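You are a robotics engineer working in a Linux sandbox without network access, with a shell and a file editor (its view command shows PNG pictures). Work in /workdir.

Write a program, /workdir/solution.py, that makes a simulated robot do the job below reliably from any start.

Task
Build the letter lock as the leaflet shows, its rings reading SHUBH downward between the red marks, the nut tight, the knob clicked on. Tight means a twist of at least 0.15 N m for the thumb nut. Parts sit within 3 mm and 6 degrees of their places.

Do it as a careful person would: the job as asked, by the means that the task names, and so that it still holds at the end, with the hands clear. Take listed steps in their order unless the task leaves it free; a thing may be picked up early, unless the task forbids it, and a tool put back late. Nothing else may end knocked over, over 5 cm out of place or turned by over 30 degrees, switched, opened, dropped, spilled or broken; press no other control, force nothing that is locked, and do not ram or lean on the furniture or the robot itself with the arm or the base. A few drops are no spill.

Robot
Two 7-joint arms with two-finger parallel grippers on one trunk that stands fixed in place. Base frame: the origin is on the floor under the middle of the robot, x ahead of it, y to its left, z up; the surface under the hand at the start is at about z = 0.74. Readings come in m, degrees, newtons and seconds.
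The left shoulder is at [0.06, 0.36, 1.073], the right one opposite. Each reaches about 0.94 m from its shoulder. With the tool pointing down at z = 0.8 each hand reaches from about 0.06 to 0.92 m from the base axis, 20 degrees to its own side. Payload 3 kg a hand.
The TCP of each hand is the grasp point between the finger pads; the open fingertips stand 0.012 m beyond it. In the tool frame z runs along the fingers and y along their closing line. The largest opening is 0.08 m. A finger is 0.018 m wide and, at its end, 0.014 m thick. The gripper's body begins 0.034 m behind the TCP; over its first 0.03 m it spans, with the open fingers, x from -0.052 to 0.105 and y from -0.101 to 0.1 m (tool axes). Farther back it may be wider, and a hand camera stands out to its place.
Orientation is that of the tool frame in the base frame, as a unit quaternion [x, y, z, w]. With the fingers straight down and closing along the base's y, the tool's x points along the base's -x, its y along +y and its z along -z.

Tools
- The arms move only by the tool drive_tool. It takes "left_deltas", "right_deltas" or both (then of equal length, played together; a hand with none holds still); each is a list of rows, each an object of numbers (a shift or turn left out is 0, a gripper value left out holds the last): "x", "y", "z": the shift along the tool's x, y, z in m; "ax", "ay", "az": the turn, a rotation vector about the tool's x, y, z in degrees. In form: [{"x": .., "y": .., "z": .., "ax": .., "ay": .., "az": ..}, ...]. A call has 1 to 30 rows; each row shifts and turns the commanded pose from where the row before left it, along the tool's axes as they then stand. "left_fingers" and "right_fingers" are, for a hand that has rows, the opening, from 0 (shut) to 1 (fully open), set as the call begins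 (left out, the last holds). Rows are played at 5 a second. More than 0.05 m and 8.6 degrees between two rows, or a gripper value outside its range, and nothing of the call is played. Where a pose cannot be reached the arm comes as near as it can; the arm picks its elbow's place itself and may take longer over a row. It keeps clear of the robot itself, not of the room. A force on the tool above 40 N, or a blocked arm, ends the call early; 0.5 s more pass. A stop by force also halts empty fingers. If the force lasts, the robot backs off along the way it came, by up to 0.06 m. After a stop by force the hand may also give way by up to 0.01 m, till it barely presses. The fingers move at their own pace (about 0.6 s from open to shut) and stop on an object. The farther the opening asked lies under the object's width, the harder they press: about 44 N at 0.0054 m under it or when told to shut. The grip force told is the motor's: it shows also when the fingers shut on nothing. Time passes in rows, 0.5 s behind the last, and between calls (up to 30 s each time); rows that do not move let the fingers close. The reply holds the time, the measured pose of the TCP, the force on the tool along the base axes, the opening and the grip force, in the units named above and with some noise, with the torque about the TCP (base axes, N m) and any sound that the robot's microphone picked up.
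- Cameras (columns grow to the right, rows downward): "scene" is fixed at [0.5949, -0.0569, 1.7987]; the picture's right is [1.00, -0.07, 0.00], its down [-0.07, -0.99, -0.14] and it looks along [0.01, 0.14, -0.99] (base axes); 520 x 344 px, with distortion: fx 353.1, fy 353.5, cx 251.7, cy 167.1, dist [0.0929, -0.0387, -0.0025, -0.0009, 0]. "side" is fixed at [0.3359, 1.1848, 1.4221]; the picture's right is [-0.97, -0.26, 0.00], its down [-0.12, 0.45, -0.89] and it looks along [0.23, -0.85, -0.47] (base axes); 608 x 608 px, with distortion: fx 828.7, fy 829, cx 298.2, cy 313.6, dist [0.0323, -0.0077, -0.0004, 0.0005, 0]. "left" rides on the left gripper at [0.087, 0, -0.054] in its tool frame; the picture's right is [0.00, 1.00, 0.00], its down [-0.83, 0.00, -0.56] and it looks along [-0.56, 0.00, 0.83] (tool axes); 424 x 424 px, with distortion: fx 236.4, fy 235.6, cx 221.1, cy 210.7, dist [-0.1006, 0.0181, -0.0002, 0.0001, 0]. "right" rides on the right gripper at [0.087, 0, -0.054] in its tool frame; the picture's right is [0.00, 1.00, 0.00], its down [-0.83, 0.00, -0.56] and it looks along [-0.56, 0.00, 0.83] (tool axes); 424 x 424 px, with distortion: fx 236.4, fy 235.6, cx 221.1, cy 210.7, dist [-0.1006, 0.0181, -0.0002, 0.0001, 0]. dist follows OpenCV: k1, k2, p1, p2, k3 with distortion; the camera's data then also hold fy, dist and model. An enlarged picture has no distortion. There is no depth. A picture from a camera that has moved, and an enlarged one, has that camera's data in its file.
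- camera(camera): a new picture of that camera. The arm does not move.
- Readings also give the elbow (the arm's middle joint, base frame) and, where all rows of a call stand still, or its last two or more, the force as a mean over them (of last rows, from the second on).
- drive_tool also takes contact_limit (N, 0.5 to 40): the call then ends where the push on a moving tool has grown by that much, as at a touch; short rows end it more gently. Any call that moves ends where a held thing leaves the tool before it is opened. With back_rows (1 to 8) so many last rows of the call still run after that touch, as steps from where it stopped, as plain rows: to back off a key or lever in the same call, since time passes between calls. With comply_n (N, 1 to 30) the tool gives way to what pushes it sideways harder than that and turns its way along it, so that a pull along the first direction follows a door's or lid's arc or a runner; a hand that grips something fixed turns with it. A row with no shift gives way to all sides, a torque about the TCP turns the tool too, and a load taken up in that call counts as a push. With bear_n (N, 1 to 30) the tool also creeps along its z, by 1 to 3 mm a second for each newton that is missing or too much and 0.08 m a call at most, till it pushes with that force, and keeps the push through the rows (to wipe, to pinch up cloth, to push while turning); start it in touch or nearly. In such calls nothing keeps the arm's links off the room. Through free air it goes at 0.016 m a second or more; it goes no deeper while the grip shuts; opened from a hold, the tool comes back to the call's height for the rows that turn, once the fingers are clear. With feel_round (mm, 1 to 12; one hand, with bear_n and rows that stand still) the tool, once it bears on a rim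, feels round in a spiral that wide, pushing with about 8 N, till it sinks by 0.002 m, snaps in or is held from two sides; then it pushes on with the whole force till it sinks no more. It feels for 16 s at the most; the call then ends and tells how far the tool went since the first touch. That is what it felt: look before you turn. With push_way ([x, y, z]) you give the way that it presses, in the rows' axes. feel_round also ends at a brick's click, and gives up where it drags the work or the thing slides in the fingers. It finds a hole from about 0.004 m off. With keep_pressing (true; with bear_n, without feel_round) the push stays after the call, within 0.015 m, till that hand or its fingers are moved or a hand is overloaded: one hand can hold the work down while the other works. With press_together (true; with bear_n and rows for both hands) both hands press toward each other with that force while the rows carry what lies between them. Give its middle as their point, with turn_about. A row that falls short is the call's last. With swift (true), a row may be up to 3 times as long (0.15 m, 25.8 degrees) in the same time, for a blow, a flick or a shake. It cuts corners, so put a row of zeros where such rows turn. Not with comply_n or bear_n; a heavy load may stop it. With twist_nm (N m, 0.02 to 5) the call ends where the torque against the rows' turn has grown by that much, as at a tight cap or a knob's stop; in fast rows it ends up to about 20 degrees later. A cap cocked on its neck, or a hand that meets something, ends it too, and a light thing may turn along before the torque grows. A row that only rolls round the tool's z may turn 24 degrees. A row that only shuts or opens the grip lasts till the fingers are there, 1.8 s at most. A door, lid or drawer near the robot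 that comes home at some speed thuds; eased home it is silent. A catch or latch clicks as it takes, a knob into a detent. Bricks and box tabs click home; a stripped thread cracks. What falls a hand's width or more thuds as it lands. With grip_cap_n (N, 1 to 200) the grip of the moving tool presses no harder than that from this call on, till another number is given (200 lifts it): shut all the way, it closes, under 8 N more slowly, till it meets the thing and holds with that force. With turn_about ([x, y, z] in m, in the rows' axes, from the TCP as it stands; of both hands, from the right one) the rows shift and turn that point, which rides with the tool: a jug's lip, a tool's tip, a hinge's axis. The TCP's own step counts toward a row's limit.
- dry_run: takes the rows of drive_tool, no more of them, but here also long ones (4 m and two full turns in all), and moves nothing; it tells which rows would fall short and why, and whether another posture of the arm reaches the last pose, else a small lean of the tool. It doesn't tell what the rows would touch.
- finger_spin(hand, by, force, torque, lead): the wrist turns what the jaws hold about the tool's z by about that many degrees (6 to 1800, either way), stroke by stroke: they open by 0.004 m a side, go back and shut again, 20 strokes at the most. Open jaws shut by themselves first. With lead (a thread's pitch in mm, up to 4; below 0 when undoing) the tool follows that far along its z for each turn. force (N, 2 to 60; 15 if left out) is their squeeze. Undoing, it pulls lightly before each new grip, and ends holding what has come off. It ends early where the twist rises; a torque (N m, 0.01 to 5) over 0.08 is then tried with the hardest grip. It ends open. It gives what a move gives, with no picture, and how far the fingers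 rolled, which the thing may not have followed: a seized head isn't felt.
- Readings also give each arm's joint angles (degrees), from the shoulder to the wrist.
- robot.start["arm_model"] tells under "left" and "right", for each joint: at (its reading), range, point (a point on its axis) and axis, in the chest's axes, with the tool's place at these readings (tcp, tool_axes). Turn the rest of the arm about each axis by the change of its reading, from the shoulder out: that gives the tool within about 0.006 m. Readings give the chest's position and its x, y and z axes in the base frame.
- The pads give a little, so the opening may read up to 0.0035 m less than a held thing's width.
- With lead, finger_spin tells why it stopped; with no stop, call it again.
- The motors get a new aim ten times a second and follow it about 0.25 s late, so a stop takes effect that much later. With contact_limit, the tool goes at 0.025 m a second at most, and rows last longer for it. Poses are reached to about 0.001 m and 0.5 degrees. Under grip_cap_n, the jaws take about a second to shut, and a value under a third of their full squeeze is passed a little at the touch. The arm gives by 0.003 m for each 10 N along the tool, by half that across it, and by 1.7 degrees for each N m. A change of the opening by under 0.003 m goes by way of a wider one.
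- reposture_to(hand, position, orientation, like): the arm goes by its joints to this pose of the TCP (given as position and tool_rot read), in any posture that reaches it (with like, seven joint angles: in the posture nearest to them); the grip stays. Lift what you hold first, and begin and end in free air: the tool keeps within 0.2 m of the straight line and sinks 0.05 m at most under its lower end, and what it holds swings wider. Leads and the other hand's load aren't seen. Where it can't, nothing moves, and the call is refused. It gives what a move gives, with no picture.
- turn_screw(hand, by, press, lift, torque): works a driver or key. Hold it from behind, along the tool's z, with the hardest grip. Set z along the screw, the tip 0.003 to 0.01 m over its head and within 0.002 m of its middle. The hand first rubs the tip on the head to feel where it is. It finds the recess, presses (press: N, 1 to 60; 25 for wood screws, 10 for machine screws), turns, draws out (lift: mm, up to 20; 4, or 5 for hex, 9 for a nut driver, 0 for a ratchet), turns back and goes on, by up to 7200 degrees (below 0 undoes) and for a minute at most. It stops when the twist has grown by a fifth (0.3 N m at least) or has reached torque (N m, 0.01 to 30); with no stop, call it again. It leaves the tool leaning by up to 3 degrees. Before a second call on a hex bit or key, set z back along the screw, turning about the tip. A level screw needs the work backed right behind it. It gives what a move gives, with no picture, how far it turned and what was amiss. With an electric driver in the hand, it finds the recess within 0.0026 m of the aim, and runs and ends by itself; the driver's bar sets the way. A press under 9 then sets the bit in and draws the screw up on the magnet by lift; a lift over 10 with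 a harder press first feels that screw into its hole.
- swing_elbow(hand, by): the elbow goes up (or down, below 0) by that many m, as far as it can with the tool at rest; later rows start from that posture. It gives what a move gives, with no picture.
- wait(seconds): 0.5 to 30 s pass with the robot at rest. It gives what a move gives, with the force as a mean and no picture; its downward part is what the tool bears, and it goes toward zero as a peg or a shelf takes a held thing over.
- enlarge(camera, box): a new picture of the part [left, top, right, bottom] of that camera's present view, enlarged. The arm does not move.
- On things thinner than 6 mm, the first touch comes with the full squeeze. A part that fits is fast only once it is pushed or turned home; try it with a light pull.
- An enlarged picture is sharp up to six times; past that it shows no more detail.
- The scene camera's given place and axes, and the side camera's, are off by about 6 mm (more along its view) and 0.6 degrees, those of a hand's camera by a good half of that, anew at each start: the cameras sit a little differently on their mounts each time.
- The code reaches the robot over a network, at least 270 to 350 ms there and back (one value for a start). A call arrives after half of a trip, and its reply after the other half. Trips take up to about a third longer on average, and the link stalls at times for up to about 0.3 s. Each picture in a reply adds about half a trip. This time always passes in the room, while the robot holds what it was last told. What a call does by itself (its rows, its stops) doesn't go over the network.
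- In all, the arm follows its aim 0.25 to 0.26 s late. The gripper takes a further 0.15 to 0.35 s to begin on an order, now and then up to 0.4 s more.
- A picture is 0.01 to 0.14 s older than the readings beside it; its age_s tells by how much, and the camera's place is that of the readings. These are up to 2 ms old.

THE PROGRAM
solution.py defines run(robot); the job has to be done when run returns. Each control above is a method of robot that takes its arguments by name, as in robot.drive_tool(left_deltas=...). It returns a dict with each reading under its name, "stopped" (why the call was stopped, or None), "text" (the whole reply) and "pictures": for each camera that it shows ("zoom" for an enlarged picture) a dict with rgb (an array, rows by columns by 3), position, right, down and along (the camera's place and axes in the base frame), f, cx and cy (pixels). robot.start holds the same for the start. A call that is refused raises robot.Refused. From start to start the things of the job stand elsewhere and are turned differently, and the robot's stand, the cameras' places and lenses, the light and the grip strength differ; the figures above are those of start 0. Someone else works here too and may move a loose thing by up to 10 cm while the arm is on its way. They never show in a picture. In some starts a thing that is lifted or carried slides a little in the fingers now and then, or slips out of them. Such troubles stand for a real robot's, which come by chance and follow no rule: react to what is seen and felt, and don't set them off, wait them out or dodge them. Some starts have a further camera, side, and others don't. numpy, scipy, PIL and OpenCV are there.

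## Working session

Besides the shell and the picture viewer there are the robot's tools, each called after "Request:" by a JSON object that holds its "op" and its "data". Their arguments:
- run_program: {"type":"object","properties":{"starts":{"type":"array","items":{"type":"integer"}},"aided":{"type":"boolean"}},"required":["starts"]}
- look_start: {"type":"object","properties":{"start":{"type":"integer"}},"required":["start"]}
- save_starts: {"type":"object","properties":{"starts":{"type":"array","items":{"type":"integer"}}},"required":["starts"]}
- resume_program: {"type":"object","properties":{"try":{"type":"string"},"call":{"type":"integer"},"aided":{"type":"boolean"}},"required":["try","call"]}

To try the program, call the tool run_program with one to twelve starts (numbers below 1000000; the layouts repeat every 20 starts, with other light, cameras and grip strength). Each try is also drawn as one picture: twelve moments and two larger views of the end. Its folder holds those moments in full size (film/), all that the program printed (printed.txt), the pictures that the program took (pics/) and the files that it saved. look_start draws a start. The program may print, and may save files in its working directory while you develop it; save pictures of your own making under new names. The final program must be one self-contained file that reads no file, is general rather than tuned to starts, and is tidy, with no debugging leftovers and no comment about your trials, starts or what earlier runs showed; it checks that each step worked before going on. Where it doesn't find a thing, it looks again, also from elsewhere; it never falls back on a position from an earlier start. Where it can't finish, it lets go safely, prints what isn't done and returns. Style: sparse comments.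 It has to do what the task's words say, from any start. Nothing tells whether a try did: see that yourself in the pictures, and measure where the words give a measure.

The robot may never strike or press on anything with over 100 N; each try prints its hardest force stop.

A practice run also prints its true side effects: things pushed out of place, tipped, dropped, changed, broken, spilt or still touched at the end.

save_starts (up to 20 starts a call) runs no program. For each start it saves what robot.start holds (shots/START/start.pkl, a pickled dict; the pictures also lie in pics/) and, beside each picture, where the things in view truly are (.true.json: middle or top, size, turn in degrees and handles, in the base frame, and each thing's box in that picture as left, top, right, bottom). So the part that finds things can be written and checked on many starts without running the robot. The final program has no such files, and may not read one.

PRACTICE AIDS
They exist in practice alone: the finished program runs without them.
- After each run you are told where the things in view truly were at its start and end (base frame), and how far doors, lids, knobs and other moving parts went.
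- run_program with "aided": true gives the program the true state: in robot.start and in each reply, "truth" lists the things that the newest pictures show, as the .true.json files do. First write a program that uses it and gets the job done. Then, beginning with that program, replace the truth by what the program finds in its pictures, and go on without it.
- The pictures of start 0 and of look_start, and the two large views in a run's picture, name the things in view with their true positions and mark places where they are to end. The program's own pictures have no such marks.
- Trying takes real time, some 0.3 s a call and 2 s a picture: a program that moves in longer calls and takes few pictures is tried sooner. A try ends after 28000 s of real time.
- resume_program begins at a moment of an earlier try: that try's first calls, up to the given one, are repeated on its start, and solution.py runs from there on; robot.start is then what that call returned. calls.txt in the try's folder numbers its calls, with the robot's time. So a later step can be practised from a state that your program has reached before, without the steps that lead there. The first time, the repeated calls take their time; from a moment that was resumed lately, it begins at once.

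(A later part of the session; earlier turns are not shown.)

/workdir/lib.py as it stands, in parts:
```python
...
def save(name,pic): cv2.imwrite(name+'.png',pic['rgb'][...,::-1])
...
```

```bash
cd /workdir && sed -n 1586,1751p solution.py; python3 - <<'E'
import glob
from PIL import Image, ImageDraw
W=400
sheet=Image.new('RGB',(4*W,3*W))
for i,s in enumerate(range(112,124)):
    f=sorted(glob.glob(f'runs/023_start{s}/pics/*_zoom.png'))[-1]
    im=Image.open(f).convert('RGB').resize((W,W))
    ImageDraw.Draw(im).text((6,6),str(s),fill=(255,255,0))
    sheet.paste(im,((i%4)*W,(i//4)*W))
sheet.save('v/run023_last.png')
E
```

```text
        arm.held.frame = to_tool @ shifted(part.frame, -error)

    @staticmethod
    def lower(arm, tool, depth):
        """Slides the held part from over the mouth down to its seat, shifting it a little where it catches."""
        arm.steer(tool, [depth + 0.005, depth + 0.002], 0.001, 4)
        slow = np.arange(depth - 0.001, max(depth - 0.014, 0.002), -0.003)
        fast = np.linspace(depth - 0.013, 0.003, int(depth / 0.025) + 2)[1:] if depth > 0.017 else []
        centre, spread = tool, MM
        for aside in (spiral(22) * [1, 0.75, 0]) @ turn("z", bearing(tool[:3, 0])).T:
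            aimed, height = shifted(centre, spread * aside), arm.pose[2, 3] - tool[2, 3]
            if (arm.steer(aimed, [h for h in slow if h < height], 0.0005, 4)
                    and arm.steer(aimed, [h for h in fast if h < height], 0.002, 6)):
                arm.steer(aimed, [-0.008], 0.0004, 2.5)
            height = arm.pose[2, 3] - tool[2, 3]
            if height < min(0.004, depth / 2):
                return
            if height < depth - 0.005 and centre is tool:
                centre, spread = aimed, 0.4 * MM
            arm.move([shifted(arm.aim, 0.002 * UP)], step=0.001)
        raise Trouble(f"the {arm.held.kind} stopped {height / MM:.0f} mm over its seat")

    def mount(self, arm, step, seat):
        """Carries the held part to the lock, lines it up with the spindle or the bar and lowers it."""
        tip = shifted(seat, (self.bench.base.frame[2, 3] + TIP_HEIGHT - TIP.height - seat[2, 3]) * UP)
        tool = seat @ np.linalg.inv(arm.held.frame)
        back = -unit(tool[:3, 0] * [1, 1, 0]) * (arm.held.shape.radius + 0.012)
        arm.travel(shifted(tool, back), tip[2, 3] + 0.022)
        picture = arm.look(apply(arm.pose, arm.held.middle) - 0.25 * back, arm.held.size + 0.022)
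        self.check_hold(arm, picture)
        if step.kind not in ("bar", "plate"):
            frame, support = fit_shape([picture], TIP, tip, SLIDE, 0.002)
            if support > 0.5 and gap(frame[:3, 3], tip[:3, 3]) < 0.003:
                seat = shifted(seat, frame[:3, 3] - tip[:3, 3])
                self.bench.base.frame = shifted(self.bench.base.frame, frame[:3, 3] - tip[:3, 3])
        tool = shifted(seat, step.forced * UP) @ np.linalg.inv(arm.held.frame)
        arm.move([shifted(tool, (arm.aim[2, 3] - tool[2, 3]) * UP)], step=0.01)
        if not arm.steer(tool, [step.depth - step.forced + 0.008], 0.003, 4):
            raise Trouble(f"the {step} met something on its way down")
        self.lower(arm, tool, step.depth - step.forced)

    @staticmethod
    def screw(arm, seat):
        """Tells whether the nut is down and resists the twist; if not, runs it down."""
        turns = ((arm.pose @ arm.held.frame)[2, 3] - seat[2, 3]) / THREAD_PITCH / MM
        before = arm.reading("ft_torque")[2]
        resisted = arm.follow([arm.aim @ pose(axes=turn("z", 30))], swing=1.2, twist_nm=NUT_TWIST)
        if arm.lost:
            raise Trouble("the nut slipped out of the fingers")
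        if turns < 2.5 and (resisted or abs(arm.reading("ft_torque")[2] - before) > NUT_TWIST):
            return True
        arm.held, spin = None, dict(hand=arm.side, force=15, torque=NUT_TWIST)
        if resisted:  # It has started askew.
            arm.call("finger_spin", by=-120, lead=-THREAD_PITCH, **spin)
        for _ in range(max(int(turns), 0) + 2):
            stopped = arm.call("finger_spin", by=360, lead=THREAD_PITCH, **spin)
            arm.aim = arm.pose
            if stopped:
                break
        return False

    @staticmethod
    def click(arm):
        """Presses the knob on till it holds against a light pull."""
        for force in (8, 16, 26):
            arm.follow([shifted(arm.aim, -0.008 * UP)], step=0.0005, contact_limit=force)
            home = arm.pose[2, 3]
            resisted = arm.follow([shifted(arm.aim, 0.004 * UP)], step=0.0004, contact_limit=2.5)
            if resisted and not arm.lost and arm.pose[2, 3] < home + 0.0015:
                arm.follow([shifted(arm.aim, -0.004 * UP)], step=0.0005, contact_limit=4)
                return True
        raise Trouble("the knob does not click on")

    def advance(self, step, part, on_seat):
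        """Mounts and fastens the part, or else gets it nearer to that; tells whether it is fast."""
        plan = self.planner.direct(part, step) if part.tilt < 3 else None
        self.astray = part.middle if on_seat or part.tilt >= 3 and self.bench.failures(part) < 2 else None
        self.bench.missed.append(Part(part.kind, part.frame))
        if not plan:
            self.relay(part, step)
            return False
        self.take(plan)
        arm = plan.arm
        if not (on_seat and step.forced):
            self.lift(arm)
            self.mount(arm, step, plan.goal)
        self.astray = plan.goal[:3, 3]
        fast = self.screw(arm, plan.goal) if step.kind == "nut" else step.kind != "knob" or self.click(arm)
        self.release(arm)
        return fast

    def recover(self, step):
        """Leaves both hands empty, with whatever they held set down."""
        for arm in self.arms:
            if arm.held and not arm.lost:
                stuck = arm.follow([arm.raised(arm.aim, self.bench.floor)], step=0.004, contact_limit=8)
                if not stuck:
                    plan = Plan(arm, arm.held, arm.grip, np.linalg.inv(arm.held.frame), 0)
                    goal = self.planner.rest(plan, self.planner.spots(arm.held, step))
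                    self.put_down(arm, self.source if goal is None else goal)
            if arm.held:
                self.astray = np.r_[arm.pose[:2, 3], self.bench.mat_z]
            arm.let_go()

    def fit(self, step):
        """Works on a step till a fresh look shows it done."""
        tried = fast = troubled = False
        self.lookout.searches, tolerance = 0, LETTER_TOLERANCE
        for _ in range(ATTEMPTS):
            try:
                if troubled:
                    self.recover(step)
                troubled, part = False, self.lookout.seated(step) if tried else None
                seat = self.bench.base.frame @ step.seat
                if part and self.is_done(step, part.frame, seat, fast, tolerance):
                    self.bench.built.append(Part(step.kind, seat))
                    self.astray = None
                    return
                tried, fast, tolerance = True, False, min(tolerance + 0.5 * bool(part), 4.5)
                found = self.bench.put(part) if part else self.lookout.locate(step, self.astray)
                fast = self.advance(step, found, bool(part))
            except self.faults as trouble:
                print(f"{step}: {trouble}")
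                troubled = True
                if self.lookout.searches == len(SIGHTS):
                    break
        raise Trouble(f"the {step} could not be fitted")

    @staticmethod
    def is_done(step, frame, seat, fast, tolerance):
        if step.forced:
            return fast and frame[2, 3] < seat[2, 3] + 0.003
        return not step.letter or angle_between(frame[:3, 0], seat[:3, 0]) < tolerance

    def prepare(self):
        for survey in (MAT_SURVEY, TABLE_SURVEY, MAT_SURVEY):
            try:
                return self.lookout.prepare(survey)
            except self.faults as trouble:
                print(trouble)
                self.lookout.searches += 1
        raise Trouble("the work place was not recognised")

    def finish(self):
        """Sets down whatever is held and takes both hands clear."""
        for _ in range(3):
            try:
                if len(self.bench.built) < len(self.steps) and self.bench.base:
                    self.recover(self.steps[len(self.bench.built)])
                return self.lookout.use(None)
            except self.faults as trouble:
                print(trouble)
        return None


def run(robot):
    job = Job(robot)
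    try:
        job.prepare()
        for step in job.steps:
            job.fit(step)
        print("The lock is built.")
    except Trouble as trouble:
        print(f"Giving up, as {trouble}. Not done:", ", ".join(map(str, job.steps[len(job.bench.built):])))
    finally:
        job.finish()
```

View /workdir/v/run023_last.png

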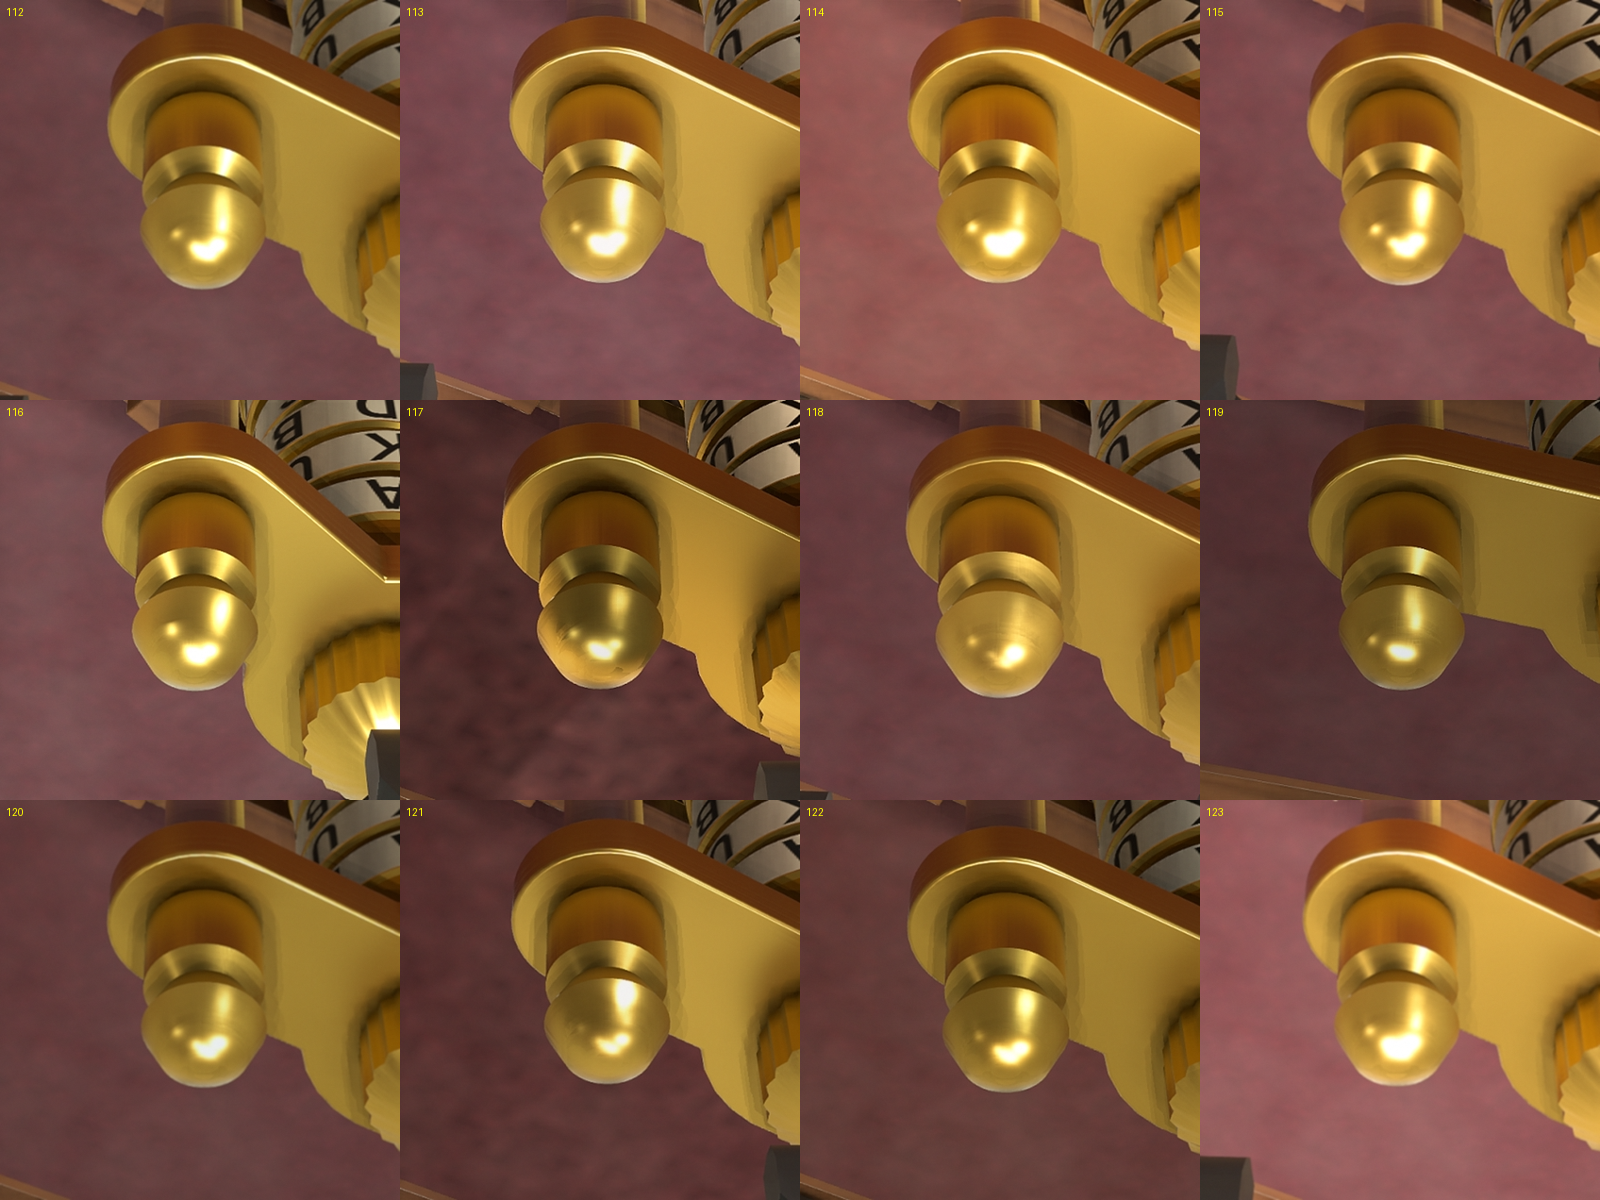

